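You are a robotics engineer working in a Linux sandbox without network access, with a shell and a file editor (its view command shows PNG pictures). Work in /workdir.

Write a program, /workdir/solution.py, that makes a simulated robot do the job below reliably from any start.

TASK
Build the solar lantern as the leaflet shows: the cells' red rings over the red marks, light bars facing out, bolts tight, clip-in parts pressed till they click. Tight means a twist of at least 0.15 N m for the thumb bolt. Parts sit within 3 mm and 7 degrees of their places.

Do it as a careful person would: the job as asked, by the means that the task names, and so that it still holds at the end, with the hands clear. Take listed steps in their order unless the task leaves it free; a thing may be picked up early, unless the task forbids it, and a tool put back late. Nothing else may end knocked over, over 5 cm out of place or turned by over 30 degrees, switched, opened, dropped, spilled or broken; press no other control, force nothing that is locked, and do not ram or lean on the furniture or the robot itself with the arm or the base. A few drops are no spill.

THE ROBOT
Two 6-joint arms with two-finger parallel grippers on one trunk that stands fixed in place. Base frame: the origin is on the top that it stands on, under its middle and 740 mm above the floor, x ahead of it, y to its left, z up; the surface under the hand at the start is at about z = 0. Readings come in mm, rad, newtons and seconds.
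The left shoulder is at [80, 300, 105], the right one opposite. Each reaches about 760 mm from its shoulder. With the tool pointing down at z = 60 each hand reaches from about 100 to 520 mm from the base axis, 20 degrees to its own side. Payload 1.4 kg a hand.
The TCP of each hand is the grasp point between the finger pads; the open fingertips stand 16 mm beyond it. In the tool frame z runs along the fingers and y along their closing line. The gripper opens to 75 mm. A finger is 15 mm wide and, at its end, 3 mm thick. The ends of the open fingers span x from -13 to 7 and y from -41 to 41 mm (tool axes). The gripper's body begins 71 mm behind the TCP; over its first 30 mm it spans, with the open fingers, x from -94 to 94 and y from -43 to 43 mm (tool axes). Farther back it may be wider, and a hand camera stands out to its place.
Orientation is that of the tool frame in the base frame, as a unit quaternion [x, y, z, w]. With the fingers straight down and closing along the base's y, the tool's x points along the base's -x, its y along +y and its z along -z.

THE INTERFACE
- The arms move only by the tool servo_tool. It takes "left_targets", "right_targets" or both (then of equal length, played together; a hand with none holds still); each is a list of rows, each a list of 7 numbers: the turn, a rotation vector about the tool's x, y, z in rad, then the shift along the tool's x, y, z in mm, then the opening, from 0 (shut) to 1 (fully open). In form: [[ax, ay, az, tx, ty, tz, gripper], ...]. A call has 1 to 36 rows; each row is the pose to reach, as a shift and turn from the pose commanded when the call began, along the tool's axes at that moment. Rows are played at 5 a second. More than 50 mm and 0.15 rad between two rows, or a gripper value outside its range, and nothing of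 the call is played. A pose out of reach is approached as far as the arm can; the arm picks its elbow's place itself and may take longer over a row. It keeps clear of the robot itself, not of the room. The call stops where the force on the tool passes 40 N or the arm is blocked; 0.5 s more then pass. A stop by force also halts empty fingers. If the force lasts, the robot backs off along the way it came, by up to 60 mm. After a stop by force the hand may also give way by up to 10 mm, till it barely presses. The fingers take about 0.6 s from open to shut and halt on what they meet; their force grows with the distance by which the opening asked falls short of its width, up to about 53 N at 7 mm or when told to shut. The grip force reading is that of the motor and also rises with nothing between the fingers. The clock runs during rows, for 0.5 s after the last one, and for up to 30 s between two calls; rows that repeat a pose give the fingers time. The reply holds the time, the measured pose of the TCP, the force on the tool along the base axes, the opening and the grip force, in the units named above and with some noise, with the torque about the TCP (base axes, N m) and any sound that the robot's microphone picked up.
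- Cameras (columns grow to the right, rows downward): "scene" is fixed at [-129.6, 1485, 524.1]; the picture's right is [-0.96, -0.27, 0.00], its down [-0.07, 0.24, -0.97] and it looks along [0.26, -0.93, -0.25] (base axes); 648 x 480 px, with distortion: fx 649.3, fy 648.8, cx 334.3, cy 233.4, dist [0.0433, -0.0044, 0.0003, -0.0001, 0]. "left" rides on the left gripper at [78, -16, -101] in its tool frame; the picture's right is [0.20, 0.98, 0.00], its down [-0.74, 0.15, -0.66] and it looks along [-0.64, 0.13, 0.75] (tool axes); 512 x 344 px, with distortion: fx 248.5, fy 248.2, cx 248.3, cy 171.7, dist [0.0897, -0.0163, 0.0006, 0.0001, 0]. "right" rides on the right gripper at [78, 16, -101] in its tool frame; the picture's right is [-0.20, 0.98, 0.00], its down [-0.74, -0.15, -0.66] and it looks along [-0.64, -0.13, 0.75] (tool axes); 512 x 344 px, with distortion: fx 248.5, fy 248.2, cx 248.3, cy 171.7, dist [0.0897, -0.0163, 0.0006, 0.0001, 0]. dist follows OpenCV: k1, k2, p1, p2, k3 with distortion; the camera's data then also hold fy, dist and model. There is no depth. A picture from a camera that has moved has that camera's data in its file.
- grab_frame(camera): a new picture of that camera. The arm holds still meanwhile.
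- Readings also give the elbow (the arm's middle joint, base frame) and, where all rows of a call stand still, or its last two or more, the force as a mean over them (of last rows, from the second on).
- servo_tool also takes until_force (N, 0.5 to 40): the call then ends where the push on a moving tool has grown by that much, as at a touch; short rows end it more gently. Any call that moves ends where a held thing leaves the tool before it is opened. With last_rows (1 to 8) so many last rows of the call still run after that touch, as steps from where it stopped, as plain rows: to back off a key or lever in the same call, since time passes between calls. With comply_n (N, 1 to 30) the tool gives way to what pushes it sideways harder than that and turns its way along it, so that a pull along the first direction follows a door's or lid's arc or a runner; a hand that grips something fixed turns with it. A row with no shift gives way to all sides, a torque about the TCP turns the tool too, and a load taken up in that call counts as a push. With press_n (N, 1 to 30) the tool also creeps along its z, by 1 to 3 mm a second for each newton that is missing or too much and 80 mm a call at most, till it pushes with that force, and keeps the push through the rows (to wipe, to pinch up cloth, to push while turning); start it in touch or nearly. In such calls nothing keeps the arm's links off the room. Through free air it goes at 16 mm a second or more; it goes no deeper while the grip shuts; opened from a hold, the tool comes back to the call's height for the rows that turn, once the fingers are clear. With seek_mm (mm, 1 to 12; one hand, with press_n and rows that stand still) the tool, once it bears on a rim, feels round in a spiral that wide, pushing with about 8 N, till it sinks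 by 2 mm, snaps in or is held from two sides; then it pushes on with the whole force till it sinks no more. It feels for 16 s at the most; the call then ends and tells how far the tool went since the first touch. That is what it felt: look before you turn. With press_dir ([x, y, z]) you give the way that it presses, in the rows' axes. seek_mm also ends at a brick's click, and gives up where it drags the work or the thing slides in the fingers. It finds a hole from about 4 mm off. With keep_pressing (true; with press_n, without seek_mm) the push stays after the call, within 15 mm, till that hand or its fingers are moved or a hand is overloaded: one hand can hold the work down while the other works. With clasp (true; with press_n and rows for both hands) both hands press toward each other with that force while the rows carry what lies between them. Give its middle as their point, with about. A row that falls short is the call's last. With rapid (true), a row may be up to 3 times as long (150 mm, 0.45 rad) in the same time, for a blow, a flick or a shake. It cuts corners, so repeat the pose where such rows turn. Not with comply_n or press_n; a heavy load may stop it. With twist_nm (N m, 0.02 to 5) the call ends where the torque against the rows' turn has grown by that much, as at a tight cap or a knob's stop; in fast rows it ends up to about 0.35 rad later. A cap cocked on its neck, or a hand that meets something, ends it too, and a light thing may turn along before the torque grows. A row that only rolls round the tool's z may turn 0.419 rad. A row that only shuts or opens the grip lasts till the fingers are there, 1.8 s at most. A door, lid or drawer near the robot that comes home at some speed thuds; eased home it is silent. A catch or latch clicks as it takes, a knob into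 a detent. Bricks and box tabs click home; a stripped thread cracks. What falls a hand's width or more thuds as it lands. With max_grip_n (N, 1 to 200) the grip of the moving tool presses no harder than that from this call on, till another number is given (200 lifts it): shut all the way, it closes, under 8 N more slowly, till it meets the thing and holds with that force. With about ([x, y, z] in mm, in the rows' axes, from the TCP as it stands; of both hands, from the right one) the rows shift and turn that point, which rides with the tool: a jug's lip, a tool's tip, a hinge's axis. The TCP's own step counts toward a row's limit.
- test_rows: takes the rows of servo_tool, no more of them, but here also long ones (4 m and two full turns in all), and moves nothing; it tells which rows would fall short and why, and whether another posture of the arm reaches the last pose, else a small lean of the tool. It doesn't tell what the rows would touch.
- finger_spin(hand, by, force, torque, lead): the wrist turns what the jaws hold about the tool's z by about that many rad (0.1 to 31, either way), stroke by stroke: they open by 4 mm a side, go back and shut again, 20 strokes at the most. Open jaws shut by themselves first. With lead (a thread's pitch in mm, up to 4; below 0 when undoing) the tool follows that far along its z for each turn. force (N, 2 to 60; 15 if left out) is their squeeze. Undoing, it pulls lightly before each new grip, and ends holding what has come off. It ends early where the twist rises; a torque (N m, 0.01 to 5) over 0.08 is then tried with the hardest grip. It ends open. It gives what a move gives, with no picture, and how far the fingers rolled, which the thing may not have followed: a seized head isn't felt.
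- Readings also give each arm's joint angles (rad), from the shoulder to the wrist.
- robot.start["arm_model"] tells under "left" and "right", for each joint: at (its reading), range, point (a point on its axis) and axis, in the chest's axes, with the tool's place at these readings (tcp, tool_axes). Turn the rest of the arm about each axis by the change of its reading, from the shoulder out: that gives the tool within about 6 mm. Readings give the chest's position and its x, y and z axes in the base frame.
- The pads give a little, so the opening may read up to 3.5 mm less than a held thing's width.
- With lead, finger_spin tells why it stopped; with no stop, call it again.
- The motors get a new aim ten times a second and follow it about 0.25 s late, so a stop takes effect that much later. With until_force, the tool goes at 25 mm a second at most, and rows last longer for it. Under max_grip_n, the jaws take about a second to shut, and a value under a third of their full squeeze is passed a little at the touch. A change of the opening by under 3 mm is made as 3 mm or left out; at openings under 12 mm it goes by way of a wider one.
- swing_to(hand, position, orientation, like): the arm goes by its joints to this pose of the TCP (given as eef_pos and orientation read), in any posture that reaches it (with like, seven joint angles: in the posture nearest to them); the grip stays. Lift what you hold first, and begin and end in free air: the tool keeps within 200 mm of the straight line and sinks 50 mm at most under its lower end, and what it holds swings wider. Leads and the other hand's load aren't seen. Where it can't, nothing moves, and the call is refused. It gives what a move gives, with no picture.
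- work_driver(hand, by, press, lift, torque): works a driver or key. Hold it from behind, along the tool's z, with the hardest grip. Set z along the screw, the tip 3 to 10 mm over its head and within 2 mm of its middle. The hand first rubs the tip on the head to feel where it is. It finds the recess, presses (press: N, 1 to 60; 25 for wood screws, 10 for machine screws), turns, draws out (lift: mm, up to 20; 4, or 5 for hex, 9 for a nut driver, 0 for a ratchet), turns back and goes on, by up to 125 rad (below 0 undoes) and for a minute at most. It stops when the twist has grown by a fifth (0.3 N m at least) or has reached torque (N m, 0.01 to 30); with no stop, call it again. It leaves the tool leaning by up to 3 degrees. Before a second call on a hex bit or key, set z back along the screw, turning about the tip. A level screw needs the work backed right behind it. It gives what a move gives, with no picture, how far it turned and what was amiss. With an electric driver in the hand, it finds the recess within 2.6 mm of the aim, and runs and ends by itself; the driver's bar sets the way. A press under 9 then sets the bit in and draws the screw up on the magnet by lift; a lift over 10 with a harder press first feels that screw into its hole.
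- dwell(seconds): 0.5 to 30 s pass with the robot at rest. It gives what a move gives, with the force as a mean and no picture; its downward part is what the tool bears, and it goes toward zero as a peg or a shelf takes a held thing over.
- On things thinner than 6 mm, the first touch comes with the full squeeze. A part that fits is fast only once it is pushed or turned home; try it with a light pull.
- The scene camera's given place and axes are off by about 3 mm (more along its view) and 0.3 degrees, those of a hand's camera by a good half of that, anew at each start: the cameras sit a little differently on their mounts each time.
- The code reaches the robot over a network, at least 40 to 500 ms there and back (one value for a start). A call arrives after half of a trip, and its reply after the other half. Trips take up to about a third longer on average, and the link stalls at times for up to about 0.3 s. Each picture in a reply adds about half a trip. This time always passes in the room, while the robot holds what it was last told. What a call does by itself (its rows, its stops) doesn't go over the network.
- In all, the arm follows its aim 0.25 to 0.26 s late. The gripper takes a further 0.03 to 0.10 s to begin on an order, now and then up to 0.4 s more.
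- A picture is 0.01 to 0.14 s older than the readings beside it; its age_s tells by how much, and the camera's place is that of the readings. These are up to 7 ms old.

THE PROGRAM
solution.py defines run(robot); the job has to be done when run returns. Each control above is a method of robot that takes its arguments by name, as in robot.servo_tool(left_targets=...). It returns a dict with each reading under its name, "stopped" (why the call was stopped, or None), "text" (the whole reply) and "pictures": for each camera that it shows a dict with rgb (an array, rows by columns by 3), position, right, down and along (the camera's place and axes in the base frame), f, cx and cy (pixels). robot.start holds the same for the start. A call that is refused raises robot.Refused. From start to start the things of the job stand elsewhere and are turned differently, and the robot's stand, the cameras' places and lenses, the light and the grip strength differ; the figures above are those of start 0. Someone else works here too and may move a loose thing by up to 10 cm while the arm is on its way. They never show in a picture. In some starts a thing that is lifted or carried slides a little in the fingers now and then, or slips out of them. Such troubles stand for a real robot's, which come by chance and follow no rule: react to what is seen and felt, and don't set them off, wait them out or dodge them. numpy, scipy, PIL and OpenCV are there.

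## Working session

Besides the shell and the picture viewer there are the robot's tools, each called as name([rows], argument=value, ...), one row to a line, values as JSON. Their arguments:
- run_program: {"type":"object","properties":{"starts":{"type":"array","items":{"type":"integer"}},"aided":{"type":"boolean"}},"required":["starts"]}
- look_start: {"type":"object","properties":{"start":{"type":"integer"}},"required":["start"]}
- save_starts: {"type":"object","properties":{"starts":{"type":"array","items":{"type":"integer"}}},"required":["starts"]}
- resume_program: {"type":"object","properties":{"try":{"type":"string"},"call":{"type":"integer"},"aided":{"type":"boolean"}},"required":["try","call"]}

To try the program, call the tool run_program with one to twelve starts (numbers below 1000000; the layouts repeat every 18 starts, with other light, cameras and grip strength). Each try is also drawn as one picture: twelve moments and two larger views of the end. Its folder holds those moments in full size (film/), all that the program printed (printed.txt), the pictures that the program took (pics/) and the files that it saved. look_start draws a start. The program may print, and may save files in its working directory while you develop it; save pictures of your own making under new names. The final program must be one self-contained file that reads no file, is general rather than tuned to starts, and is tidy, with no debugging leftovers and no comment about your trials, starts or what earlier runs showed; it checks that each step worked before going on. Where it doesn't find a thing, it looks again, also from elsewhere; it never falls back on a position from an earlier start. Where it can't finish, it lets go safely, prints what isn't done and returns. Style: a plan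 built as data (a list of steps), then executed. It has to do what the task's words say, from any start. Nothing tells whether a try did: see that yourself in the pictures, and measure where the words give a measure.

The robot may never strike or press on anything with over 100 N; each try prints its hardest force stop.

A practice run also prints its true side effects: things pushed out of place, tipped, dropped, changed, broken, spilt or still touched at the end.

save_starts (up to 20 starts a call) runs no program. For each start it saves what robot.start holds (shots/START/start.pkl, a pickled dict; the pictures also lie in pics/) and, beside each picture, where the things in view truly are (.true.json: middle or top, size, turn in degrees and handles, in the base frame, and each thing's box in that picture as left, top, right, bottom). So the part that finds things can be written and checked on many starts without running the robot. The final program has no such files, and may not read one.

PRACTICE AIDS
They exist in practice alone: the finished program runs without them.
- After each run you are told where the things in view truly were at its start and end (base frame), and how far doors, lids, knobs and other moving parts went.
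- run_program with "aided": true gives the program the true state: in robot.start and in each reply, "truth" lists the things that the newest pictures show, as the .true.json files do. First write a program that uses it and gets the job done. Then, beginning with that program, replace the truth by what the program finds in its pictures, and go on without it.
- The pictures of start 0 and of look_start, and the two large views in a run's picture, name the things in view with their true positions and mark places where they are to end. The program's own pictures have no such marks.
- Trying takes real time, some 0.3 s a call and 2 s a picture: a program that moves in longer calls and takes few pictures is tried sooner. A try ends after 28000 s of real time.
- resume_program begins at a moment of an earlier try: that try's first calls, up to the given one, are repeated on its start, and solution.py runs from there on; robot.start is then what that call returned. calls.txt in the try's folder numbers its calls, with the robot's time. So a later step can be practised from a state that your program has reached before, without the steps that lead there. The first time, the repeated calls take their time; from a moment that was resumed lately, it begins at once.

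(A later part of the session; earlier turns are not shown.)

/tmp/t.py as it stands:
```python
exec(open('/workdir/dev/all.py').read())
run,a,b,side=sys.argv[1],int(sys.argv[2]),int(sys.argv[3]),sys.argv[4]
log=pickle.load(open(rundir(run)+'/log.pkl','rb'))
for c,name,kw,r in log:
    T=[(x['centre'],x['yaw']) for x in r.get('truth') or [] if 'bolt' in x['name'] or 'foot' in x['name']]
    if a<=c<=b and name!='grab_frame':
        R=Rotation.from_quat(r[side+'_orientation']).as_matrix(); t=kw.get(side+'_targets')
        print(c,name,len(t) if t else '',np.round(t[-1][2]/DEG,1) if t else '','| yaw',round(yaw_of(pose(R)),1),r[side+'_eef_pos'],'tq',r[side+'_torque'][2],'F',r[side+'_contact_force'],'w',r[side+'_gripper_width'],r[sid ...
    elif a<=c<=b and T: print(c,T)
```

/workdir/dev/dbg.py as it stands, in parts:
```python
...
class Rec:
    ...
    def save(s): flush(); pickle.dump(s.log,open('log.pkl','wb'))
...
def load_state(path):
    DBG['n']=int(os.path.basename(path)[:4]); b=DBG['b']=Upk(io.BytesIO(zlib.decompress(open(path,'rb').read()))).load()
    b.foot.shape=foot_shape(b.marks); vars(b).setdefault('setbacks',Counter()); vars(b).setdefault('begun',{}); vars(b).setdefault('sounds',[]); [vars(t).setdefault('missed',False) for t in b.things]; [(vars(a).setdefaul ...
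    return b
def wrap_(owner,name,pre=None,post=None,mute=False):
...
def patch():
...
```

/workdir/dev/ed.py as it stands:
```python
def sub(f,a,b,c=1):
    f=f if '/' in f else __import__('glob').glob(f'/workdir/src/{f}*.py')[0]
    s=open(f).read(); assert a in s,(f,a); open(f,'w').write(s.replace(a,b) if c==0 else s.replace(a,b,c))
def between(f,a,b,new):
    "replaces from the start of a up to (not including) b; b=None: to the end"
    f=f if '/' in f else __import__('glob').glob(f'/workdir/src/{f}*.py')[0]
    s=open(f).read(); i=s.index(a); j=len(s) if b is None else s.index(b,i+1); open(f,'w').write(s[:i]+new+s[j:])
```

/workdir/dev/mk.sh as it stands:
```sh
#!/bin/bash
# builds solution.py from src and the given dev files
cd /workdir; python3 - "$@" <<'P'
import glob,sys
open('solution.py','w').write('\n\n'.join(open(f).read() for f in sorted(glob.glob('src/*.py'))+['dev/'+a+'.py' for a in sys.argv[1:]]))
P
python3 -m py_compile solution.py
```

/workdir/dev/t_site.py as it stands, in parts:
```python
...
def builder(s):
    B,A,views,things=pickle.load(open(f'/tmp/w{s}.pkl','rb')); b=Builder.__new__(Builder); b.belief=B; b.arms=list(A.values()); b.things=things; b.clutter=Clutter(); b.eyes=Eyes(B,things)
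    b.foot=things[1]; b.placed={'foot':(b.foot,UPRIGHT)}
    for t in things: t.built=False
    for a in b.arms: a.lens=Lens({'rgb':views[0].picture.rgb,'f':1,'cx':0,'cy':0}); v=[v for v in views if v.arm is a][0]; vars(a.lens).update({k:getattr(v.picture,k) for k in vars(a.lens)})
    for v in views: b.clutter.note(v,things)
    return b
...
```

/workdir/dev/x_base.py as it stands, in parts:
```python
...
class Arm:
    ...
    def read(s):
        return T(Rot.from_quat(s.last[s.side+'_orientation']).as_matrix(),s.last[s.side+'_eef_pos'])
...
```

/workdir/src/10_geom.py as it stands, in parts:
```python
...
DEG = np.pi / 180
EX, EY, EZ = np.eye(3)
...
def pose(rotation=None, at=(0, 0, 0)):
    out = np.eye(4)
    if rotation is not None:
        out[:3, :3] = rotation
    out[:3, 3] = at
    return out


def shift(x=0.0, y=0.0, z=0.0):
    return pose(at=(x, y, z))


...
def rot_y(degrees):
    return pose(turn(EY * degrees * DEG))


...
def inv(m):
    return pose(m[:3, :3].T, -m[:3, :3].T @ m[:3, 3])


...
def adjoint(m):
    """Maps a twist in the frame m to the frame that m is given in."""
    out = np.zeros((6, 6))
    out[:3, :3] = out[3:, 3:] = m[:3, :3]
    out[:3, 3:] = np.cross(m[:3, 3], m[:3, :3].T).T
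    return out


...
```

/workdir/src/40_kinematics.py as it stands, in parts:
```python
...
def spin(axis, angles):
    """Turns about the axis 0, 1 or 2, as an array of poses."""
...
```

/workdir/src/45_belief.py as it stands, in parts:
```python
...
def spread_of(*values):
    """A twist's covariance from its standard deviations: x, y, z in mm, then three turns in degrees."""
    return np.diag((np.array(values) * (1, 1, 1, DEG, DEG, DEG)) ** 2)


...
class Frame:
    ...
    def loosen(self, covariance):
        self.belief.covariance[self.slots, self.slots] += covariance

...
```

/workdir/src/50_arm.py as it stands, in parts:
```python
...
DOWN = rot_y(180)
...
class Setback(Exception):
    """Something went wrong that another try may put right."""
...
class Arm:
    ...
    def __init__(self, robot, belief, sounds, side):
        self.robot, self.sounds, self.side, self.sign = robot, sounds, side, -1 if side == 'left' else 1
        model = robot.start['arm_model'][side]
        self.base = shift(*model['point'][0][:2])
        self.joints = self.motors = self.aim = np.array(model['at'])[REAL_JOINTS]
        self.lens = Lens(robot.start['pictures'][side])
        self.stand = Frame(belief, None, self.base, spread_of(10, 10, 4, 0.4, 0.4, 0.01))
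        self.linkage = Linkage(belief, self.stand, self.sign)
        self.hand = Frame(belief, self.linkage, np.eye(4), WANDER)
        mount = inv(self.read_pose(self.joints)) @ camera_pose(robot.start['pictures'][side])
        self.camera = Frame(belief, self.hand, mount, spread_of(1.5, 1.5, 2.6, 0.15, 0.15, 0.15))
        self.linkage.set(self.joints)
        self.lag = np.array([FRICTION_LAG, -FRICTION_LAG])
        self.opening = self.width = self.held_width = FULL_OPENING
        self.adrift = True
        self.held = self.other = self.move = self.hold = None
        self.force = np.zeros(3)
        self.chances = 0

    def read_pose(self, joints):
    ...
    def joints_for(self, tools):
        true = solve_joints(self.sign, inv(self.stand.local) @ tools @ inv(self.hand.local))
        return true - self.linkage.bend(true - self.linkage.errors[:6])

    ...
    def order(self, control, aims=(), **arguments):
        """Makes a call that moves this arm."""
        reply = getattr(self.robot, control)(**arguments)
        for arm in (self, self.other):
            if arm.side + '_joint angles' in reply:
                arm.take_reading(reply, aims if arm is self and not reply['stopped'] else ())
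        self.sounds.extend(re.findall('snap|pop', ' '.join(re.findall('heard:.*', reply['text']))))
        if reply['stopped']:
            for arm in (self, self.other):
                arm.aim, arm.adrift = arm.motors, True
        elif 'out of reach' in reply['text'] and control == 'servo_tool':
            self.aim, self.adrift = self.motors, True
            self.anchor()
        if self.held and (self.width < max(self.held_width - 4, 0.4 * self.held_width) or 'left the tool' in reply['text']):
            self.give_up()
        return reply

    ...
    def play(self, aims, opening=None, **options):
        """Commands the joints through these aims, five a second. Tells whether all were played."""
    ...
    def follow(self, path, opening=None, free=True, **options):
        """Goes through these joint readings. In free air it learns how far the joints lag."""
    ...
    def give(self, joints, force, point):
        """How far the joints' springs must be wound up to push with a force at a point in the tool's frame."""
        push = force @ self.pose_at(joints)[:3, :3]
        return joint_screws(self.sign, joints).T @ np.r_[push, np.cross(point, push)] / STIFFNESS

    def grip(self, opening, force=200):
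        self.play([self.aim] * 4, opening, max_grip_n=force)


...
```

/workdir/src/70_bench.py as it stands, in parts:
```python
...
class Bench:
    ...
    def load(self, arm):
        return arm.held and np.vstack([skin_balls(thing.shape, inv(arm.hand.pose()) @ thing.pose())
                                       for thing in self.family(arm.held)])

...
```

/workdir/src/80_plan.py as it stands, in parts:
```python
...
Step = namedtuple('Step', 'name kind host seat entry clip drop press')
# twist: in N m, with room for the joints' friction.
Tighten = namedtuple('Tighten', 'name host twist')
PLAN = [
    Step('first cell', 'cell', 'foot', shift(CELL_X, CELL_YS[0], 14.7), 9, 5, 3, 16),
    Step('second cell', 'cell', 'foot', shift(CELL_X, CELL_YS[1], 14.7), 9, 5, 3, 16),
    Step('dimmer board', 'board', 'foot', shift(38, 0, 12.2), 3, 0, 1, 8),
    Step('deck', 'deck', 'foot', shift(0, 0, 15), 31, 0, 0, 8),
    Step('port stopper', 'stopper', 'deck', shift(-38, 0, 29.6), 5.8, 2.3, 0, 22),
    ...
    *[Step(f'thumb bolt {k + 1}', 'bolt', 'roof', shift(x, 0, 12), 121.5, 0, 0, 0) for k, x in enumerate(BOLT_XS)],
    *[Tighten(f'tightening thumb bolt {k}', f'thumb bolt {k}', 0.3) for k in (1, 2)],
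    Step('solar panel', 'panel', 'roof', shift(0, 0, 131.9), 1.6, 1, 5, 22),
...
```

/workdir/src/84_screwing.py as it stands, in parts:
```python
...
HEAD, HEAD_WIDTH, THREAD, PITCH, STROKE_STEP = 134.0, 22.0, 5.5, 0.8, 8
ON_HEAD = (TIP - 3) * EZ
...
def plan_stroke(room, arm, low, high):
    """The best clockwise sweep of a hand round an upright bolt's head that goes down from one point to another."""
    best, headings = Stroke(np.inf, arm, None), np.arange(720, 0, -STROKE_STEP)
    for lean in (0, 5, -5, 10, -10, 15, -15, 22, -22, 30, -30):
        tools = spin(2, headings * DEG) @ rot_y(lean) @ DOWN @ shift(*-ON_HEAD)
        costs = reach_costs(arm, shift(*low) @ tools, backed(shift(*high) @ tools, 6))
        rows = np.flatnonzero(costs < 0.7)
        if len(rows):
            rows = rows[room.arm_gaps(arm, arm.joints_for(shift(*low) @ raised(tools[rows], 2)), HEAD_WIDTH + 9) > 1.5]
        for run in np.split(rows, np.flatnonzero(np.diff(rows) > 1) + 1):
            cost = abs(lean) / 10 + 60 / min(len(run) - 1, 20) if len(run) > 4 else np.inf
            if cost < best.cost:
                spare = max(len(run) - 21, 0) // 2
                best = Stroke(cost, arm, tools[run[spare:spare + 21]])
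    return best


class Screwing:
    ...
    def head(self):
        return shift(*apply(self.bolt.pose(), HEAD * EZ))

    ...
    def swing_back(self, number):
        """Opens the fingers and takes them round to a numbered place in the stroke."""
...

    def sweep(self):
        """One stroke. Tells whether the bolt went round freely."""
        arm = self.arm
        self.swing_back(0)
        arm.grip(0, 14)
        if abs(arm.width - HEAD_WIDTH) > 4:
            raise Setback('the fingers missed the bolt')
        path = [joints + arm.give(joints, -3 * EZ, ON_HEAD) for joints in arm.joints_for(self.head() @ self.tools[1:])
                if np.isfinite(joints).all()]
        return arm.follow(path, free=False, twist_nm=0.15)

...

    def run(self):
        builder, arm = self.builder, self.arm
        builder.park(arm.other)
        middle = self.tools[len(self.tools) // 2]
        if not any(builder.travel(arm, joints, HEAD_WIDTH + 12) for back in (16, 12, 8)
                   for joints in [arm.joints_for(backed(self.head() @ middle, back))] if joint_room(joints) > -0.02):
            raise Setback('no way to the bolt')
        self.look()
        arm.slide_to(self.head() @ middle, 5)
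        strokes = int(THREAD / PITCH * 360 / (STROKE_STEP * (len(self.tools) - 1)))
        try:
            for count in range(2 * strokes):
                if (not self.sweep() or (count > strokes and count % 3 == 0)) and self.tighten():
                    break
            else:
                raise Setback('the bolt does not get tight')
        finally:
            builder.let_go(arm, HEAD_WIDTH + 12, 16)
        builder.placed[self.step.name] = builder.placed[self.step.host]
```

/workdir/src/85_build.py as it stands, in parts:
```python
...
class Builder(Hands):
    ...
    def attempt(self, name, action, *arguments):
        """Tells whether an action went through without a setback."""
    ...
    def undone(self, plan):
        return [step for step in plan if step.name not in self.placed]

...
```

```bash
cd /workdir; sed -n 58,114p src/35_parts.py; grep -n "TIP" src/*.py | head -20; python3 /tmp/t.py 39:66 728 800 right | sed 's/servo_tool/s/' | cut -c1-110
```

```text
CELL_X, CELL_YS, MARK_OFFSET, BOLT_XS = -10.2, (-11.1, 11.1), 24.6, (-60, 60)
SHAPES = {
    'foot': foot_shape(),
    'cell': Shape(rod('purple', 18.4, -32.5, 32.5, frame=rot_y(90)), rod('red', 18.5, 18.2, 27, frame=rot_y(90))),
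    'board': Shape(Prism('blue', 22, 40, 0, 2), Prism('steel', 13, 13, 2, 10, light=1.15), rod('steel', 5.9, 10, 34),
                   *[Prism('black', 7, 7, 2, 3.3, x=-4 * side, y=13 * side) for side in (-1, 1)]),
    'deck': deck_shape(),
    'stopper': Shape(Prism('red', 11.6, 19.8, 6, 13.8), Prism('red', 5.6, 12.8, 0, 6)),
    'knob': Shape(rod('black', 15.4, 0, 15)),
    'core': core_shape(),
    'bar': Shape(Prism('steel', 12, 3, 0, 52), Prism('amber', 7.2, 0.2, 3, 48.3, y=-1.5)),
    'globe': Shape(rod('glass', 49.2, 0, 74, holes=[rod('glass', 43.4, -1, 75)])),
    'disc': Shape(rod('steel', 49, 9, 17), rod('steel', 38, 0, 9)),
    'pillar': Shape(rod('yellow', 14, 0, 88, holes=[rod('yellow', 6, -1, 90, light=0.3)])),
    'roof': roof_shape(),
    'bolt': Shape(rod('black', 22, 127.8, 140), rod('shank', 5, 0, 127.8)),
    'panel': Shape(Prism('navy', 66, 44, 0, 3.8)),
    'handle': handle_shape(),
    'tray': tray_shape(),
    'bar rack': Shape(Prism('grey', 170.4, 44, 0, 17.6, 3)),
    'pillar rack': Shape(Prism('grey', 192.6, 56, 0, 31.6, 3)),
}

SEATS = {  # where the parts are kept in their holders
    'tray': [('cell', shift(-52.3, -44.8, 16.4)), ('cell', shift(-52.3, -8.6, 16.4) @ rot_z(180)),
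             ('board', shift(24, -32, 20.4)), ('panel', shift(-52.3, 38.4, 20))],
    'bar rack': [('bar', shift(x, 0, 3)) for x in (-63, -21, 21, 63)],
    'pillar rack': [('pillar', shift(-75, 0, 10)), ('pillar', shift(-27, 0, 10)),
                    ('bolt', shift(24, 0, 4)), ('bolt', shift(76, 0, 4))],
}
SPARE_SEATS = {'handle': shift(44.3, 38.5, 12.6), 'stopper': shift(72.5, -31.8, 6.8)}  # in the tray
FACES = {'bar': -EY, 'panel': EZ}  # the telling side of flat parts
UPRIGHT, OVER, ON_SIDE, ON_END = np.eye(4), rot_x(180), rot_x(90), rot_y(90)

# How a kind is found: its telling colour, the place and area (mm2) of that colour, in how many turns about z
# it looks the same (0: it is round), and the ways in which it can lie on the bench, the usual one first.
Looks = namedtuple('Looks', 'paint spot area turns rests')
LOOKS = {
    'deck': Looks('green', (0, 0, 15), 6500, 1, [UPRIGHT, OVER]),
    'foot': Looks('black', (0, 0, 12), 6500, 1, [UPRIGHT]),
    'roof': Looks('green', (0, 0, 12), 7000, 2, [UPRIGHT, OVER]),
    'tray': Looks('purple', (-52.3, -26.7, 18), 900, 1, [UPRIGHT]),
    'pillar rack': Looks('yellow', (-51, 0, 65), 750, 1, [UPRIGHT]),
    'bar rack': Looks('grey', (0, 0, 14), 6000, 1, [UPRIGHT]),
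    'handle': Looks('yellow', (0, 0, 26), 2000, 2, [ON_SIDE]),
    'disc': Looks('grey', (0, 0, 16), 1500, 0, [UPRIGHT, OVER]),
    'globe': Looks('glass', (0, 0, 37), 2500, 0, [UPRIGHT, ON_END]),
    'core': Looks('grey', (0, 0, 28), 350, 4, [UPRIGHT, ON_END]),
    'stopper': Looks('red', (0, 0, 8), 300, 2, [ON_END, OVER, UPRIGHT, ON_SIDE]),
    'knob': Looks('black', (0, 0, 8), 260, 0, [UPRIGHT, ON_END]),
    'cell': Looks('purple', (-7, 0, 0), 900, 1, [UPRIGHT]),
    'board': Looks('blue', (0, 0, 2), 400, 2, [UPRIGHT]),
    'bar': Looks('yellow', (0, 0, 26), 300, 1, [rot_x(-90), ON_SIDE]),
    'pillar': Looks('yellow', (0, 0, 44), 1100, 0, [ON_END, UPRIGHT]),
    'bolt': Looks('black', (0, 0, 134), 330, 0, [rot_y(86.3)]),
    'panel': Looks('navy', (0, 0, 3), 2200, 2, [UPRIGHT]),
}
src/40_kinematics.py:8:TIP = 16.5
src/40_kinematics.py:10:    (TIP, -5, 6, 0, 2.6), (0, -19, 7, 0, 6.5), (-35, -52, 9.5, 0.4, 15.5), (-55, -92, 11, 0.9, 23), (-71, -92, 12, 1, 23)])
src/40_kinematics.py:76:    balls, z = [], TIP - 1.3
src/40_kinematics.py:103:    return balls + np.clip(0.035 * (norm(balls[:, :3] - TIP * EZ) - 35), 0, 4)[:, None] * (0, 0, 0, 1)
src/65_grasps.py:23:PAD = np.array([(x, 0, z) for z in np.arange(-12.5, TIP, 1.5) for x in np.arange(-19, 7, 1.5)
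src/65_grasps.py:57:            tool = pose(np.c_[np.cross(way * pinch.axis, along), way * pinch.axis, along], pinch.at - along * (TIP - reach))
src/65_grasps.py:68:            back = TIP + 14 - max(np.r_[between, TIP - reach].min(), -35)
src/65_grasps.py:275:    tips = np.c_[0.5 - 5.5 * np.tanh(12 * tools[:, 2, 0]), -2.6 * np.tanh(12 * tools[:, 2, 1]), np.full(len(tools), TIP)]
src/75_hands.py:99:        if beneath.gaps(carried(tool[None], [(0, side * move.width / 2, TIP, 2.5) for side in (-1, 1)]))[0] < 0:
src/84_screwing.py:4:ON_HEAD = (TIP - 3) * EZ
728 [([225.0, -117.0, 10.0], -19.0), ([168.0, -97.0, 77.0], -78.0), ([282.0, -137.0, 82.0], -51.0)]
729 s 8 23.2 | yaw -115.6 [174.3, -101.1, 172.1] tq 0.04 F [0.0, 0.4, 0.2] w 34.2 0.0 None [([225.0, -117.0, 1
730 [([225.0, -117.0, 10.0], -19.0), ([168.0, -97.0, 77.0], -78.0), ([282.0, -137.0, 82.0], -51.0)]
731 s 6 -0.8 | yaw -115.3 [174.8, -98.8, 156.4] tq -0.02 F [0.9, 1.7, 1.7] w 34.2 0.0 None [([225.0, -117.0, 1
732 s 11 -56.7 | yaw -59.2 [174.4, -99.3, 157.7] tq -0.02 F [2.3, 2.0, 1.1] w 34.2 0.1 None [([225.0, -117.0, 
733 [([225.0, -117.0, 10.0], -19.0), ([168.0, -97.0, 77.0], -78.0), ([282.0, -137.0, 82.0], -51.0)]
734 s 2 -0.1 | yaw -58.8 [175.4, -98.8, 157.3] tq 0.0 F [-0.2, -2.7, -2.2] w 34.2 0.1 None [([225.0, -117.0, 1
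735 s 4 0.0 | yaw -58.7 [175.1, -98.7, 157.3] tq -0.03 F [0.4, -1.8, 0.5] w 20.1 52.9 None [([225.0, -117.0, 1
736 s 5 0.7 | yaw -59.0 [174.5, -98.6, 156.1] tq 0.01 F [-1.6, 1.4, 20.7] w 20.1 53.6 None [([225.0, -117.0, 1
737 s 30 24.0 | yaw -61.3 [175.1, -99.1, 156.8] tq -0.03 F [-0.5, -0.7, -0.5] w 20.1 53.2 STOP [([225.0, -117.
738 s 4 0.0 | yaw -61.5 [174.8, -98.8, 156.8] tq 0.02 F [1.3, 0.2, 0.5] w 31.2 0.1 None [([225.0, -117.0, 10.0
739 [([225.0, -117.0, 10.0], -19.0), ([168.0, -98.0, 77.0], -78.0), ([282.0, -137.0, 82.0], -51.0)]
740 swing_to   | yaw -61.5 [175.0, -99.0, 156.9] tq -0.03 F [-0.1, 0.5, -0.4] w 31.2 0.0 None [([225.0, -117.0
741 s 2 -3.0 | yaw -59.3 [175.7, -97.9, 157.6] tq -0.03 F [1.7, 1.5, 0.6] w 31.2 0.1 None [([225.0, -117.0, 10
742 [([225.0, -117.0, 10.0], -19.0), ([168.0, -98.0, 77.0], -78.0), ([282.0, -137.0, 82.0], -51.0)]
743 s 4 0.0 | yaw -59.2 [174.8, -98.4, 157.5] tq -0.05 F [0.7, 2.1, 2.1] w 20.1 52.9 None [([225.0, -117.0, 10
744 s 5 0.7 | yaw -59.5 [174.0, -98.4, 156.3] tq -0.05 F [-1.4, 1.6, 20.9] w 20.1 53.0 None [([225.0, -117.0, 
745 s 30 24.0 | yaw -62.1 [174.9, -99.0, 156.9] tq 0.01 F [0.4, -0.5, 1.4] w 20.1 53.2 STOP [([225.0, -117.0, 
746 s 4 0.0 | yaw -62.0 [174.6, -98.7, 156.9] tq -0.01 F [0.2, -0.7, 0.3] w 31.2 0.0 None [([225.0, -117.0, 10
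747 [([225.0, -117.0, 10.0], -19.0), ([168.0, -98.0, 77.0], -78.0), ([282.0, -137.0, 82.0], -51.0)]
748 swing_to   | yaw -62.1 [174.8, -99.0, 156.9] tq -0.02 F [0.1, 0.9, 0.0] w 31.2 0.1 None [([225.0, -117.0, 
749 s 2 -3.6 | yaw -59.2 [176.1, -97.6, 157.7] tq -0.02 F [1.3, 0.3, 0.9] w 31.2 0.1 None [([225.0, -117.0, 10
750 [([225.0, -117.0, 10.0], -19.0), ([168.0, -98.0, 77.0], -78.0), ([282.0, -137.0, 82.0], -51.0)]
751 s 2 -0.1 | yaw -58.8 [174.6, -98.3, 157.1] tq -0.02 F [-0.2, 0.7, 0.8] w 31.2 0.1 None [([225.0, -117.0, 1
752 s 4 0.0 | yaw -58.6 [174.3, -98.4, 157.0] tq -0.04 F [-0.6, 0.3, 0.4] w 20.1 53.0 None [([225.0, -117.0, 1
753 s 5 0.4 | yaw -58.8 [173.6, -97.6, 155.9] tq -0.04 F [-2.1, -0.1, 19.8] w 20.1 53.0 None [([225.0, -117.0,
754 s 30 24.0 | yaw -63.2 [174.6, -98.3, 156.5] tq 0.03 F [-0.2, -0.1, 0.7] w 20.1 53.1 STOP [([225.0, -117.0,
755 s 4 0.0 | yaw -63.1 [174.4, -98.1, 156.3] tq 0.02 F [-1.1, -0.1, 0.0] w 31.2 0.0 None [([225.0, -117.0, 10
756 [([225.0, -117.0, 10.0], -19.0), ([168.0, -98.0, 77.0], -78.0), ([281.0, -137.0, 82.0], -51.0)]
757 swing_to   | yaw -63.1 [174.6, -98.1, 156.4] tq 0.03 F [-0.1, -1.0, 0.2] w 31.2 0.1 None [([225.0, -117.0,
758 s 2 -4.8 | yaw -58.8 [175.9, -97.9, 157.4] tq 0.0 F [0.9, 0.5, 0.3] w 31.2 0.0 None [([225.0, -117.0, 10.0
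759 [([225.0, -117.0, 10.0], -19.0), ([168.0, -98.0, 77.0], -78.0), ([281.0, -137.0, 82.0], -51.0)]
760 s 2 0.8 | yaw -59.1 [174.2, -99.3, 157.3] tq 0.03 F [1.1, 0.5, 0.7] w 31.2 0.2 None [([225.0, -117.0, 10.0
761 s 4 0.0 | yaw -59.1 [174.3, -99.3, 157.4] tq -0.06 F [1.3, 3.0, 1.5] w 20.1 53.2 None [([225.0, -117.0, 10
762 s 5 0.7 | yaw -59.3 [173.9, -98.6, 156.0] tq -0.01 F [-2.6, -0.6, 19.1] w 20.1 52.5 None [([225.0, -117.0,
763 s 30 24.0 | yaw -63.8 [174.7, -98.9, 156.7] tq 0.04 F [-0.3, -0.4, 0.1] w 20.1 53.3 STOP [([225.0, -117.0,
764 s 4 0.0 | yaw -63.6 [174.3, -98.5, 156.7] tq 0.02 F [-0.1, 0.1, 0.9] w 31.2 0.2 None [([225.0, -117.0, 10.
765 [([225.0, -117.0, 10.0], -19.0), ([168.0, -98.0, 77.0], -79.0), ([281.0, -137.0, 82.0], -51.0)]
766 swing_to   | yaw -63.8 [174.5, -98.7, 156.8] tq 0.01 F [-0.1, -0.4, -0.4] w 31.2 0.1 None [([225.0, -117.0
767 s 4 -5.1 | yaw -58.8 [175.7, -98.4, 157.7] tq -0.05 F [0.4, 3.1, 2.0] w 31.2 0.1 None [([225.0, -117.0, 10
768 [([225.0, -117.0, 10.0], -19.0), ([168.0, -98.0, 77.0], -79.0), ([281.0, -137.0, 82.0], -51.0)]
769 s 2 0.6 | yaw -59.1 [174.6, -99.6, 155.8] tq 0.0 F [-0.8, -2.5, -0.6] w 31.2 0.1 None [([225.0, -117.0, 10
770 s 4 0.0 | yaw -58.9 [174.5, -99.4, 155.8] tq -0.01 F [-0.4, -0.6, 0.7] w 20.1 53.0 None [([225.0, -117.0, 
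771 s 5 -0.0 | yaw -59.1 [173.9, -98.5, 154.8] tq -0.07 F [-2.1, 0.5, 19.8] w 20.1 53.4 None [([225.0, -117.0,
772 s 30 24.0 | yaw -80.5 [173.8, -98.0, 154.1] tq 0.32 F [-1.6, -2.7, 17.3] w 20.1 52.9 None [([224.0, -117.0
773 s 3 -2.7 | yaw -80.3 [174.1, -98.4, 155.0] tq 0.11 F [1.1, -0.3, 2.9] w 20.1 52.8 None [([224.0, -117.0, 1
774 [([224.0, -117.0, 10.0], -19.0), ([168.0, -97.0, 77.0], -96.0), ([281.0, -137.0, 82.0], -51.0)]
775 s 4 0.0 | yaw -80.3 [171.7, -99.2, 155.2] tq 0.01 F [-0.2, -0.1, 1.1] w 31.2 0.2 None [([224.0, -117.0, 10
776 s 8 -21.8 | yaw -59.0 [175.1, -98.0, 157.2] tq -0.03 F [1.8, 1.8, 1.4] w 31.2 0.2 None [([224.0, -117.0, 1
777 [([224.0, -117.0, 10.0], -19.0), ([168.0, -97.0, 77.0], -96.0), ([281.0, -137.0, 82.0], -51.0)]
778 s 2 0.3 | yaw -59.0 [173.0, -98.7, 157.1] tq 0.05 F [1.1, 1.1, 1.2] w 31.2 0.1 None [([224.0, -117.0, 10.0
779 s 4 0.0 | yaw -59.0 [173.9, -99.0, 156.9] tq 0.0 F [0.7, 0.9, 2.1] w 20.1 53.2 None [([224.0, -117.0, 10.0
780 s 5 0.8 | yaw -59.0 [173.1, -97.8, 156.0] tq 0.03 F [-1.5, 1.4, 21.6] w 20.1 53.0 None [([224.0, -117.0, 1
781 s 30 24.0 | yaw -81.0 [173.2, -97.6, 153.8] tq 0.25 F [-0.9, -0.4, 18.6] w 20.1 53.2 None [([224.0, -117.0
782 s 3 -2.8 | yaw -80.9 [174.0, -97.5, 154.9] tq 0.03 F [0.0, 0.1, 0.9] w 20.1 53.4 None [([224.0, -117.0, 10
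783 [([224.0, -117.0, 10.0], -19.0), ([168.0, -97.0, 77.0], -104.0), ([281.0, -137.0, 82.0], -51.0)]
784 s 4 0.0 | yaw -80.8 [173.4, -98.0, 155.1] tq 0.03 F [0.2, 0.4, 1.5] w 31.2 0.1 None [([224.0, -117.0, 10.0
785 s 6 -22.3 | yaw -59.3 [174.1, -97.5, 157.4] tq -0.04 F [1.3, 1.3, 1.0] w 31.2 0.1 None [([224.0, -117.0, 1
786 [([224.0, -117.0, 10.0], -19.0), ([168.0, -97.0, 77.0], -104.0), ([281.0, -137.0, 82.0], -51.0)]
787 s 2 -0.3 | yaw -58.6 [174.0, -98.4, 157.3] tq -0.02 F [0.6, 1.5, 0.5] w 31.2 0.1 None [([224.0, -117.0, 10
788 s 4 0.0 | yaw -58.6 [174.0, -98.4, 157.3] tq -0.08 F [1.4, 3.0, 2.9] w 20.1 53.1 None [([224.0, -117.0, 10
789 s 5 1.3 | yaw -58.9 [173.0, -98.0, 155.9] tq 0.08 F [-1.7, 1.0, 20.4] w 20.1 52.4 None [([224.0, -117.0, 1
790 s 30 24.0 | yaw -80.9 [173.2, -97.8, 154.1] tq 0.27 F [0.4, 0.3, 18.8] w 20.5 53.0 None [([224.0, -117.0, 
791 s 3 -2.8 | yaw -80.7 [173.6, -98.0, 154.8] tq 0.02 F [0.8, -0.6, 0.5] w 20.5 52.6 None [([224.0, -117.0, 1
792 [([224.0, -117.0, 10.0], -19.0), ([168.0, -97.0, 77.0], -113.0), ([281.0, -137.0, 82.0], -51.0)]
```

```bash
cd /workdir; cat > /tmp/e.py <<'E'
exec(open('dev/ed.py').read())
sub('84',"""        tools = spin(2, headings * DEG) @ rot_y(lean) @ DOWN @ shift(*-ON_HEAD)
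""","""        tools = spin(2, headings * DEG) @ shift(z=5.5 * abs(np.sin(lean * DEG))) @ rot_y(lean) @ DOWN @ shift(*-ON_HEAD)
""")
between('84',"    def sweep(self):","    def run(self):",'''    def shut_on_head(self, number, grip, tools, down):
        """Grips the head at a numbered place in the stroke. Gives the way through some tool poses, bearing down with a force."""
        arm = self.arm
        self.swing_back(number)
        arm.grip(0, grip)
        if abs(arm.width - HEAD_WIDTH) > 4:
            raise Setback('the fingers missed the bolt')
        path = arm.joints_for(self.head() @ tools)
        return [joints + arm.give(joints, -down * EZ, ON_HEAD) for joints in path if np.isfinite(joints).all()]

    def sweep(self):
        """One stroke with a light grip. Tells whether the bolt went round freely."""
        return self.arm.follow(self.shut_on_head(0, 14, self.tools[1:], 3), free=False, twist_nm=0.15)

    def tighten(self):
        """A slow stroke with the hardest grip, bearing down to keep the lantern still. Tells whether the bolt bore the twist."""
        arm, foot, number = self.arm, self.builder.foot, (len(self.tools) - 5) // 2
        pivot = adjoint(inv(foot.pose()) @ self.head())
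        foot.loosen(pivot @ spread_of(1, 1, 0, 0, 0, 5) @ pivot.T)  # the lantern may have turned with the bolt
        path = self.shut_on_head(number, 200, spin(2, -np.arange(4 * STROKE_STEP + 1) * DEG) @ self.tools[number], 13)
        arm.follow([arm.joints + (path[0] - arm.joints) * share for share in (0.4, 0.8, 1)], free=False)
        if arm.follow(path[1:], free=False, twist_nm=self.step.twist):
            arm.play([arm.aim + (arm.joints - arm.aim) * share for share in (0.5, 0.85, 0.85)])
        return 'torque grew' in arm.stopped

''')
sub('84',"(not self.sweep() or (count > strokes and count % 3 == 0)) and self.tighten():","(not self.sweep() or count >= strokes) and self.tighten() and self.tighten():")
sub('50',"""        self.chances = 0
""","""        self.chances, self.stopped = 0, ''
""")
sub('50',"""        if reply['stopped']:
            for arm""","""        self.stopped = reply['stopped'] or ''
        if self.stopped:
            for arm""")
sub('80',"# twist: in N m, with room for the joints' friction.","# twist: in N m, with a margin over the 0.15 that counts as tight.")
sub('80',"f'thumb bolt {k}', 0.3)","f'thumb bolt {k}', 0.2)")
E
python3 /tmp/e.py; cat dev/ed.py; sed -n 55,90p src/84_screwing.py; python3 - <<'E'
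import pickle,glob
for d in sorted(glob.glob('/workdir/runs/03[67]_*')):
    log=pickle.load(open(d+'/log.pkl','rb'))
    print(d[-2:],[round(max(r.get(s+'_grip_force',0) for c,n,k,r in log),1) for s in('left','right')],end='; ')
E
```

```text
def sub(f,a,b,c=1):
    f=f if '/' in f else __import__('glob').glob(f'/workdir/src/{f}*.py')[0]
    s=open(f).read(); assert a in s,(f,a); open(f,'w').write(s.replace(a,b) if c==0 else s.replace(a,b,c))
def between(f,a,b,new):
    "replaces from the start of a up to (not including) b; b=None: to the end"
    f=f if '/' in f else __import__('glob').glob(f'/workdir/src/{f}*.py')[0]
    s=open(f).read(); i=s.index(a); j=len(s) if b is None else s.index(b,i+1); open(f,'w').write(s[:i]+new+s[j:])
            arm.anchor()
        now = np.argmin(norm(path - arm.joints))
        arm.follow(list(path[np.linspace(now, number, abs(now - number) + 1).astype(int)]))
        self.look()
        arm.home_on(self.head() @ self.tools[number], 0.8, 1)

    def shut_on_head(self, number, grip, tools, down):
        """Grips the head at a numbered place in the stroke. Gives the way through some tool poses, bearing down with a force."""
        arm = self.arm
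        self.swing_back(number)
        arm.grip(0, grip)
        if abs(arm.width - HEAD_WIDTH) > 4:
            raise Setback('the fingers missed the bolt')
        path = arm.joints_for(self.head() @ tools)
        return [joints + arm.give(joints, -down * EZ, ON_HEAD) for joints in path if np.isfinite(joints).all()]

    def sweep(self):
        """One stroke with a light grip. Tells whether the bolt went round freely."""
        return self.arm.follow(self.shut_on_head(0, 14, self.tools[1:], 3), free=False, twist_nm=0.15)

    def tighten(self):
        """A slow stroke with the hardest grip, bearing down to keep the lantern still. Tells whether the bolt bore the twist."""
        arm, foot, number = self.arm, self.builder.foot, (len(self.tools) - 5) // 2
        pivot = adjoint(inv(foot.pose()) @ self.head())
        foot.loosen(pivot @ spread_of(1, 1, 0, 0, 0, 5) @ pivot.T)  # the lantern may have turned with the bolt
        path = self.shut_on_head(number, 200, spin(2, -np.arange(4 * STROKE_STEP + 1) * DEG) @ self.tools[number], 13)
        arm.follow([arm.joints + (path[0] - arm.joints) * share for share in (0.4, 0.8, 1)], free=False)
        if arm.follow(path[1:], free=False, twist_nm=self.step.twist):
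            arm.play([arm.aim + (arm.joints - arm.aim) * share for share in (0.5, 0.85, 0.85)])
        return 'torque grew' in arm.stopped

    def run(self):
        builder, arm = self.builder, self.arm
        builder.park(arm.other)
        middle = self.tools[len(self.tools) // 2]
        if not any(builder.travel(arm, joints, HEAD_WIDTH + 12) for back in (16, 12, 8)
51 [54.8, 54.8]; 52 [55.5, 55.8]; 54 [53.6, 53.9]; 57 [55.6, 55.8]; 58 [52.7, 52.8]; 63 [52.8, 52.8]; 65 [57.8, 57.7]; 67 [60.7, 60.6]; 55 [57.6, 57.9]; 56 [51.7, 51.6]; 59 [58.7, 58.8]; 60 [51.9, 52.1]; 61 [55.7, 55.6]; 62 [58.9, 58.7]; 64 [56.7, 56.8]; 66 [53.8, 53.9]; 68 [54.9, 54.6]; 71 [56.7, 56.8]; 
```

```bash
cd /workdir; cat dev/dry.py | head -60; grep -n "STATE before tightening" runs/037_*/dbg.txt | cut -c1-80
```

```text
"""plans a whole build offline: python3 dev/dry.py layouts... [j=jitter seed]"""
exec(open('/workdir/dev/all.py').read())
LOG=[]
def note(*a): LOG.append(' '.join(map(fmt,a)))
def mock():
    def follow(s,path,opening=None,free=True,**o):
        if opening is not None: s.opening=opening; s.width=s.width if s.held else opening
        s.joints=s.aim=np.array(path[-1]); s.linkage.set(s.joints); return True
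    Arm.follow=follow; Arm.play=lambda *a,**k:True; Arm.home_on=lambda *a,**k:None; Arm.anchor=lambda s:None
    def grip(s,o,f=200): s.opening=s.width=o
    Arm.grip=grip
    def close_on(part,move): move.arm.width=move.width; move.arm.opening=0; return True
    Hands.close_on=staticmethod(close_on)
    Bench.snap=lambda s,arm:'view'; Eyes.observe=lambda *a,**k:0.8
    for c,n in ((Builder,'see_lantern'),(Hands,'see_held'),(Hands,'check_on'),(Hands,'see_lying'),(Hands,'came_along'),(Bench,'read_details'),(Fitting,'feel'),(Screwing,'look')): setattr(c,n,lambda *a,**k:False)
    def secure(s):
        if s.step.clip and s.move.place.extra>0.7*s.step.clip:
            c=s.builder.plan_touch(apply(s.part.pose(),s.part.shape.high*EZ))[0]
            if c==np.inf: note('NO POKE',s.step.name)
        s.part.put(s.host,s.seat,IN_SEAT)
    Fitting.secure=secure; Fitting.doubt=lambda s:0.5; Fitting.astray=lambda s:False
    def lower(s,aside,lowest): s.arm.slide_to(s.tool(max(s.move.place.extra,0))); return 0
    Fitting.lower=lower; Fitting.hover=lambda s:s.lower(0,0)
    Screwing.sweep=lambda s:False; Screwing.tighten=lambda s:True
    def locate(s,t):
        t.lay(t.pose(),1,1); return True
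    Bench.locate=locate
    wrap_(Bench,'travel',None,lambda c,r,s,arm,*a,**k:r or note('NO TRAVEL',arm))
    wrap_(Bench,'view_of',None,lambda c,r,s,arm,*a,**k:r or note('noview',arm))
    wrap_(Hands,'take',lambda s,p,m:note(f'{p.kind[:5]}:{m.arm.side[0]}{m.cost:.0f}'))
    wrap_(Builder,'lay_down',lambda s,m:note('LAY'))
    wrap_(Hands,'hand_over',None,lambda c,r,*a:note('HAND',bool(r)))
    wrap_(Builder,'shove',None,lambda c,r,s,p:(r or p.kind!='foot') and note('SHOVE',r))
    wrap_(Screwing,'__init__',None,lambda c,r,s,*a:note(f'screw{len(s.tools)}'))
def first_state(s):
    d=[d for d in sorted(glob.glob(f'/workdir/runs/0[2-9]*_start*')) if int(d.split('start')[1])%18==s and os.path.exists(d+'/st/0034.pkl')][-1]
    run=os.path.basename(d)[:3]+':'+d.split('start')[1]
    c=state(run,int(sorted(os.listdir(d+'/st'))[1][:4])); b=state(run,34)
    for t,u in zip(b.things,c.things):
        if not t.known and t.parent is None:
            t.lay(u.pose(),1,1)
            for e in b.family(t): e.known=True; b.clutter.excuse(e)
    return b
if __name__=='__main__':
    done=False
    for s in map(int,sys.argv[1:]):
        b=first_state(s); t=time.time(); LOG.clear()
        if not done: mock(); done=True
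        b.survey=lambda:None
        try: b.build(PLAN); r='ok'
        except (Trouble,Setback) as e: r='FAIL '+str(e)
        print(s,r,f'{time.time()-t:.0f}s foot',fmt(b.foot.pose()[:2,3].round()),round(yaw_of(b.foot.pose())),'|',' '.join(LOG),flush=True)
runs/037_start55/dbg.txt:397:745 STATE before tightening thumb bolt 1 t=1848 cpu
runs/037_start55/dbg.txt:439:864 STATE before tightening thumb bolt 2 t=2320 cpu
runs/037_start56/dbg.txt:358:673 STATE before tightening thumb bolt 1 t=1757 cpu
runs/037_start56/dbg.txt:412:837 STATE before tightening thumb bolt 2 t=2270 cpu
runs/037_start59/dbg.txt:392:797 STATE before tightening thumb bolt 1 t=1955 cpu
runs/037_start59/dbg.txt:428:904 STATE before tightening thumb bolt 2 t=2292 cpu
runs/037_start60/dbg.txt:387:743 STATE before tightening thumb bolt 1 t=1818 cpu
runs/037_start60/dbg.txt:427:861 STATE before tightening thumb bolt 2 t=2211 cpu
runs/037_start61/dbg.txt:360:716 STATE before tightening thumb bolt 1 t=1934 cpu
runs/037_start61/dbg.txt:394:815 STATE before tightening thumb bolt 2 t=2300 cpu
runs/037_start62/dbg.txt:376:709 STATE before tightening thumb bolt 1 t=1703 cpu
runs/037_start62/dbg.txt:444:935 STATE before tightening thumb bolt 2 t=2372 cpu
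runs/037_start64/dbg.txt:357:681 STATE before tightening thumb bolt 1 t=1755 cpu
runs/037_start64/dbg.txt:401:804 STATE before tightening thumb bolt 2 t=2265 cpu
runs/037_start66/dbg.txt:341:624 STATE before tightening thumb bolt 1 t=1603 cpu
runs/037_start66/dbg.txt:379:727 STATE before tightening thumb bolt 2 t=1957 cpu
runs/037_start68/dbg.txt:354:651 STATE before tightening thumb bolt 1 t=1830 cpu
runs/037_start68/dbg.txt:392:757 STATE before tightening thumb bolt 2 t=2235 cpu
runs/037_start71/dbg.txt:391:733 STATE before tightening thumb bolt 1 t=1779 cpu
runs/037_start71/dbg.txt:431:851 STATE before tightening thumb bolt 2 t=2163 cpu
```

```bash
cd /workdir; cat > dev/x_tq.py <<'E'
RESUME='/workdir/runs/037_start62/st/0709.pkl'
def run(robot):
    R=Rec(robot); patch()
    def truth(tag):
        r=R.grab_frame(camera='scene')
        print(tag,[(x['name'][-4:],x['centre'][2],x['yaw']) for x in r['truth'] if 'bolt' in x['name'] or 'foot' in x['name']])
    wrap_(Screwing,'tighten',lambda s:truth('pre '),lambda c,r,s:(print('   ',R.log[-1][3]['stopped']),truth(str(r))))
    try:
        b=load_state(RESUME)
        while (steps:=b.undone(PLAN)) and steps[0].name!='solar panel': b.attempt(steps[0].name,b.do,steps[0])
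    except Exception: print(traceback.format_exc()[-900:])
    finally: R.save()
E
dev/mk.sh dbg x_tq; (python3 dev/dry.py $(seq 0 17) > /tmp/dry.txt 2>&1 &)
```

```text
(no output)
```

resume_program(try="037_start62", call=709, aided=true)

```text
start 62: the program ran to its end; ended at 1921 s after 245 calls; force stops 0; side effects: none; picture: runs/040_start62/film.png
truly, at the start (base frame, mm): lantern foot middle [195.0, -160.0, 10.0], turned -173.0 degrees; dimmer board middle [188.0, 114.0, 37.0], turned -76.0 degrees; lantern deck middle [380.0, 201.0, 20.0], turned -112.0 degrees; lamp core middle [244.0, -259.0, 19.0], turned -36.0 degrees; light bar middle [379.0, -108.0, 29.0], turned -95.0 degrees; light bar middle [375.0, -149.0, 29.0], turned -95.0 degrees; light bar middle [371.0, -191.0, 29.0], turned -95.0 degrees; light bar middle [367.0, -233.0, 29.0], turned -95.0 degrees; lantern globe middle [177.0, -33.0, 37.0], turned -167.0 degrees; mirror disc middle [320.0, -315.0, 9.0], turned 2.0 degrees; lantern pillar middle [495.0, -105.0, 54.0], turned -103.0 degrees; lantern pillar middle [484.0, -152.0, 54.0], turned -103.0 degrees; lantern roof middle [506.0, 191.0, 8.0], turned -88.0 degrees; lantern cell middle [157.0, 184.0, 16.0], turned -76.0 degrees; lantern cell middle [191.0, 193.0, 16.0], turned 104.0 degrees; dimmer knob middle [462.0, 7.0, 8.0], turned -22.0 degrees
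truly, at the end (base frame, mm): lantern foot middle [260.0, -118.0, 10.0], turned -40.0 degrees; lantern deck middle [260.0, -118.0, 35.0], turned -40.0 degrees; lamp core middle [260.0, -118.0, 59.0], turned 52.0 degrees; light bar middle [253.0, -126.0, 70.0], turned -38.0 degrees; light bar middle [267.0, -109.0, 70.0], turned 142.0 degrees; light bar middle [252.0, -111.0, 70.0], turned -128.0 degrees; lantern globe middle [260.0, -118.0, 72.0], turned -112.0 degrees; mirror disc middle [260.0, -117.0, 109.0], turned 14.0 degrees; lantern pillar middle [214.0, -79.0, 79.0], turned -55.0 degrees; lantern pillar middle [306.0, -156.0, 79.0], turned 161.0 degrees; lantern roof middle [260.0, -118.0, 125.0], turned -40.0 degrees; dimmer knob middle [289.0, -142.0, 44.0], turned -80.0 degrees; port stopper middle [231.0, -94.0, 37.0], turned 140.0 degrees; thumb bolt middle [214.0, -80.0, 77.0], turned -94.0 degrees; thumb bolt middle [307.0, -156.0, 77.0], turned -156.0 degrees; wide solar panel middle [238.0, 204.0, 22.0], turned -76.0 degrees
pre  [('foot', 10.0, -40.0), ('bolt', 77.0, -93.0), ('bolt', 82.0, -71.0)]
    stopped in row 5 (right hand): the torque grew by the amount asked; the commanded pose is now the measured one
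True [('foot', 10.0, -40.0), ('bolt', 77.0, -94.0), ('bolt', 82.0, -71.0)]
pre  [('foot', 10.0, -40.0), ('bolt', 77.0, -94.0), ('bolt', 82.0, -71.0)]
    stopped in row 4 (right hand): the torque grew by the amount asked; the commanded pose is now the measured one
True [('foot', 10.0, -40.0), ('bolt', 77.0, -94.0), ('bolt', 82.0, -70.0)]
pre  [('foot', 10.0, -39.0), ('bolt', 77.0, -93.0), ('bolt', 77.0, -109.0)]
    None
False [('foot', 10.0, -39.0), ('bolt', 77.0, -94.0), ('bolt', 77.0, -141.0)]
pre  [('foot', 10.0, -40.0), ('bolt', 77.0, -94.0), ('bolt', 77.0, -141.0)]
    stopped in row 17 (right hand): the torque grew by the amount asked; the commanded pose is now the measured one
True [('foot', 10.0, -40.0), ('bolt', 77.0, -94.0), ('bolt', 77.0, -155.0)]
pre  [('foot', 10.0, -40.0), ('bolt', 77.0, -94.0), ('bolt', 77.0, -155.0)]
    stopped in row 10 (right hand): the torque grew by the amount asked; the commanded pose is now the measured one
True [('foot', 10.0, -40.0), ('bolt', 77.0, -94.0), ('bolt', 77.0, -156.0)]
```

```bash
cat /tmp/dry.txt | cut -c1-330; pgrep -f dry.py
```

```text
0 ok 116s foot [346. 24.] 160 | foot:r4 LAY cell:l6 cell:l6 board:l6 deck:l3 stopp:l7 LAY stopp:l8 LAY stopp:l5 knob:l5 core:l2 bar:l5 bar:r6 bar:r6 bar:r9 globe:l3 disc:l6 pilla:r3 pilla:r2 roof:l4 bolt:r5 bolt:r5 screw16 screw17 panel:l7 handl:r7 LAY handl:r7
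1 ok 90s foot [402. 24.] 160 | foot:r4 LAY cell:l6 cell:l6 board:l6 deck:l3 stopp:l6 LAY stopp:l8 LAY stopp:l6 knob:r5 core:l3 bar:l5 bar:r6 bar:r6 bar:r9 globe:l3 disc:r6 pilla:r3 pilla:r3 roof:l5 bolt:r5 bolt:r5 screw10 screw16 panel:l8 handl:r6
2 ok 99s foot [346. 58.] -60 | foot:r4 LAY cell:l6 cell:l7 board:l6 deck:l3 stopp:l6 LAY stopp:l7 LAY stopp:l5 knob:r5 core:r2 bar:r4 bar:r6 bar:r9 bar:r9 globe:l3 disc:r6 pilla:r3 pilla:r3 roof:l4 bolt:r5 bolt:r5 screw18 screw14 panel:l7 handl:r7
3 ok 104s foot [290. -44.] -40 | foot:r4 LAY cell:l6 cell:l6 board:l6 deck:l3 stopp:l7 LAY stopp:l8 LAY stopp:l5 knob:r5 core:l2 bar:r4 bar:r6 bar:r8 bar:r6 globe:r2 disc:r5 pilla:r3 pilla:r3 roof:l4 bolt:r5 bolt:r5 screw18 screw17 panel:l7 handl:l3
4 ok 104s foot [307. -68.] -27 | cell:l6 cell:l6 board:l6 deck:l3 stopp:l6 LAY stopp:l8 LAY stopp:l5 knob:r5 core:r2 bar:r4 bar:r6 bar:r8 bar:r6 globe:l3 disc:r5 pilla:r2 pilla:r3 roof:l4 bolt:r5 bolt:r5 screw20 screw17 panel:l8 handl:l6 LAY handl:l11
5 ok 77s foot [318. 24.] 20 | foot:l4 LAY cell:l6 cell:l4 LAY cell:l6 board:l6 deck:l3 stopp:l8 LAY stopp:l5 knob:l5 core:l2 bar:r4 bar:r9 bar:l6 bar:r6 globe:l2 disc:l5 pilla:l3 pilla:l3 roof:l4 bolt:r5 bolt:r5 screw19 screw15 panel:l7 handl:l7 LAY handl:r8
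6 ok 78s foot [290. -78.] -40 | foot:l5 LAY cell:l6 cell:l7 NO TRAVEL right board:r6 deck:l3 stopp:r8 stopp:l11 HAND True knob:r5 core:r2 bar:r4 bar:r6 bar:r8 bar:r6 globe:l3 disc:r5 pilla:r2 pilla:r3 roof:l4 bolt:r5 bolt:r5 screw18 screw19 panel:l8 handl:l8
7 ok 125s foot [290. 24.] 20 | foot:l4 LAY cell:l6 cell:l4 LAY cell:r6 board:l6 deck:l3 stopp:l6 LAY stopp:l10 LAY stopp:r5 knob:r5 core:r3 bar:r4 bar:r8 bar:r8 bar:r6 globe:l2 disc:r6 pilla:r3 pilla:r3 roof:l4 bolt:r5 bolt:r5 screw20 screw17 panel:l7 handl:l7 LAY handl:r8
8 ok 104s foot [234. -146.] 140 | foot:r4 LAY cell:l7 cell:l8 board:r6 deck:l3 stopp:l6 LAY stopp:l8 LAY stopp:r5 knob:r5 core:r2 bar:l5 bar:r6 bar:r6 bar:r6 globe:l3 disc:r5 pilla:r3 pilla:r3 roof:l4 bolt:r5 bolt:r5 screw21 screw21 panel:l9 handl:l7
9 ok 128s foot [262. 228.] 120 | foot:l4 LAY cell:l6 cell:l7 board:l6 deck:l3 stopp:l6 LAY stopp:l8 LAY stopp:l5 knob:l5 core:l2 bar:l5 bar:l6 bar:l6 bar:l7 globe:l2 disc:l5 pilla:l2 pilla:l3 SHOVE True roof:l12 bolt:l5 bolt:l5 screw18 screw14 panel:l7 handl:l5 LAY handl:r7
10 ok 95s foot [318. 24.] 160 | foot:r5 LAY cell:l6 cell:l6 board:l6 deck:l3 stopp:l9 stopp:r11 HAND True knob:r5 core:r3 NO TRAVEL left bar:l5 bar:r6 bar:r6 bar:r6 globe:l3 disc:l6 pilla:r3 pilla:r3 roof:l4 bolt:r5 bolt:r5 screw17 screw18 panel:l7 handl:r7
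11 ok 163s foot [290. 24.] 160 | foot:r4 LAY cell:l6 cell:l7 board:l6 deck:l3 stopp:l6 LAY stopp:l11 LAY stopp:l5 knob:r5 core:l2 bar:l5 bar:r6 bar:r6 bar:r6 globe:l3 disc:r6 pilla:r3 pilla:r2 roof:l4 bolt:r5 bolt:r5 screw17 screw21 panel:l7 handl:r5 LAY handl:r7
12 ok 93s foot [234. -112.] -40 | foot:r4 LAY cell:l7 cell:l6 noview right board:l6 deck:l3 stopp:l8 LAY stopp:l5 NO TRAVEL right NO TRAVEL right knob:r5 core:r2 bar:r4 bar:r6 bar:l8 bar:r6 globe:l3 disc:r5 pilla:r3 pilla:r3 roof:l4 bolt:r5 bolt:r5 screw21 screw21 panel:l8 handl:l5 LAY handl:l7
13 FAIL no hand can bring the handle to its place 154s foot [318. 228.] 140 | foot:l4 LAY cell:l6 cell:l6 board:l6 deck:l3 stopp:l6 LAY stopp:l8 LAY stopp:l5 knob:l5 core:l2 bar:l4 bar:l6 bar:l6 bar:l8 globe:l2 disc:l5 pilla:l2 pilla:l3 roof:l5 bolt:l5 bolt:l5 screw19 screw21 panel:l7 SHOVE False
14 ok 121s foot [234. -112.] 140 | foot:r4 LAY cell:l6 noview right cell:l6 board:l6 deck:l3 stopp:r7 LAY stopp:r8 LAY stopp:r5 knob:r5 core:r2 bar:l5 bar:r6 bar:r6 bar:r6 globe:l3 disc:r5 pilla:r2 pilla:r3 roof:l5 bolt:r5 bolt:r5 screw20 screw20 panel:l8 handl:l13 LAY handl:l7
9577
```

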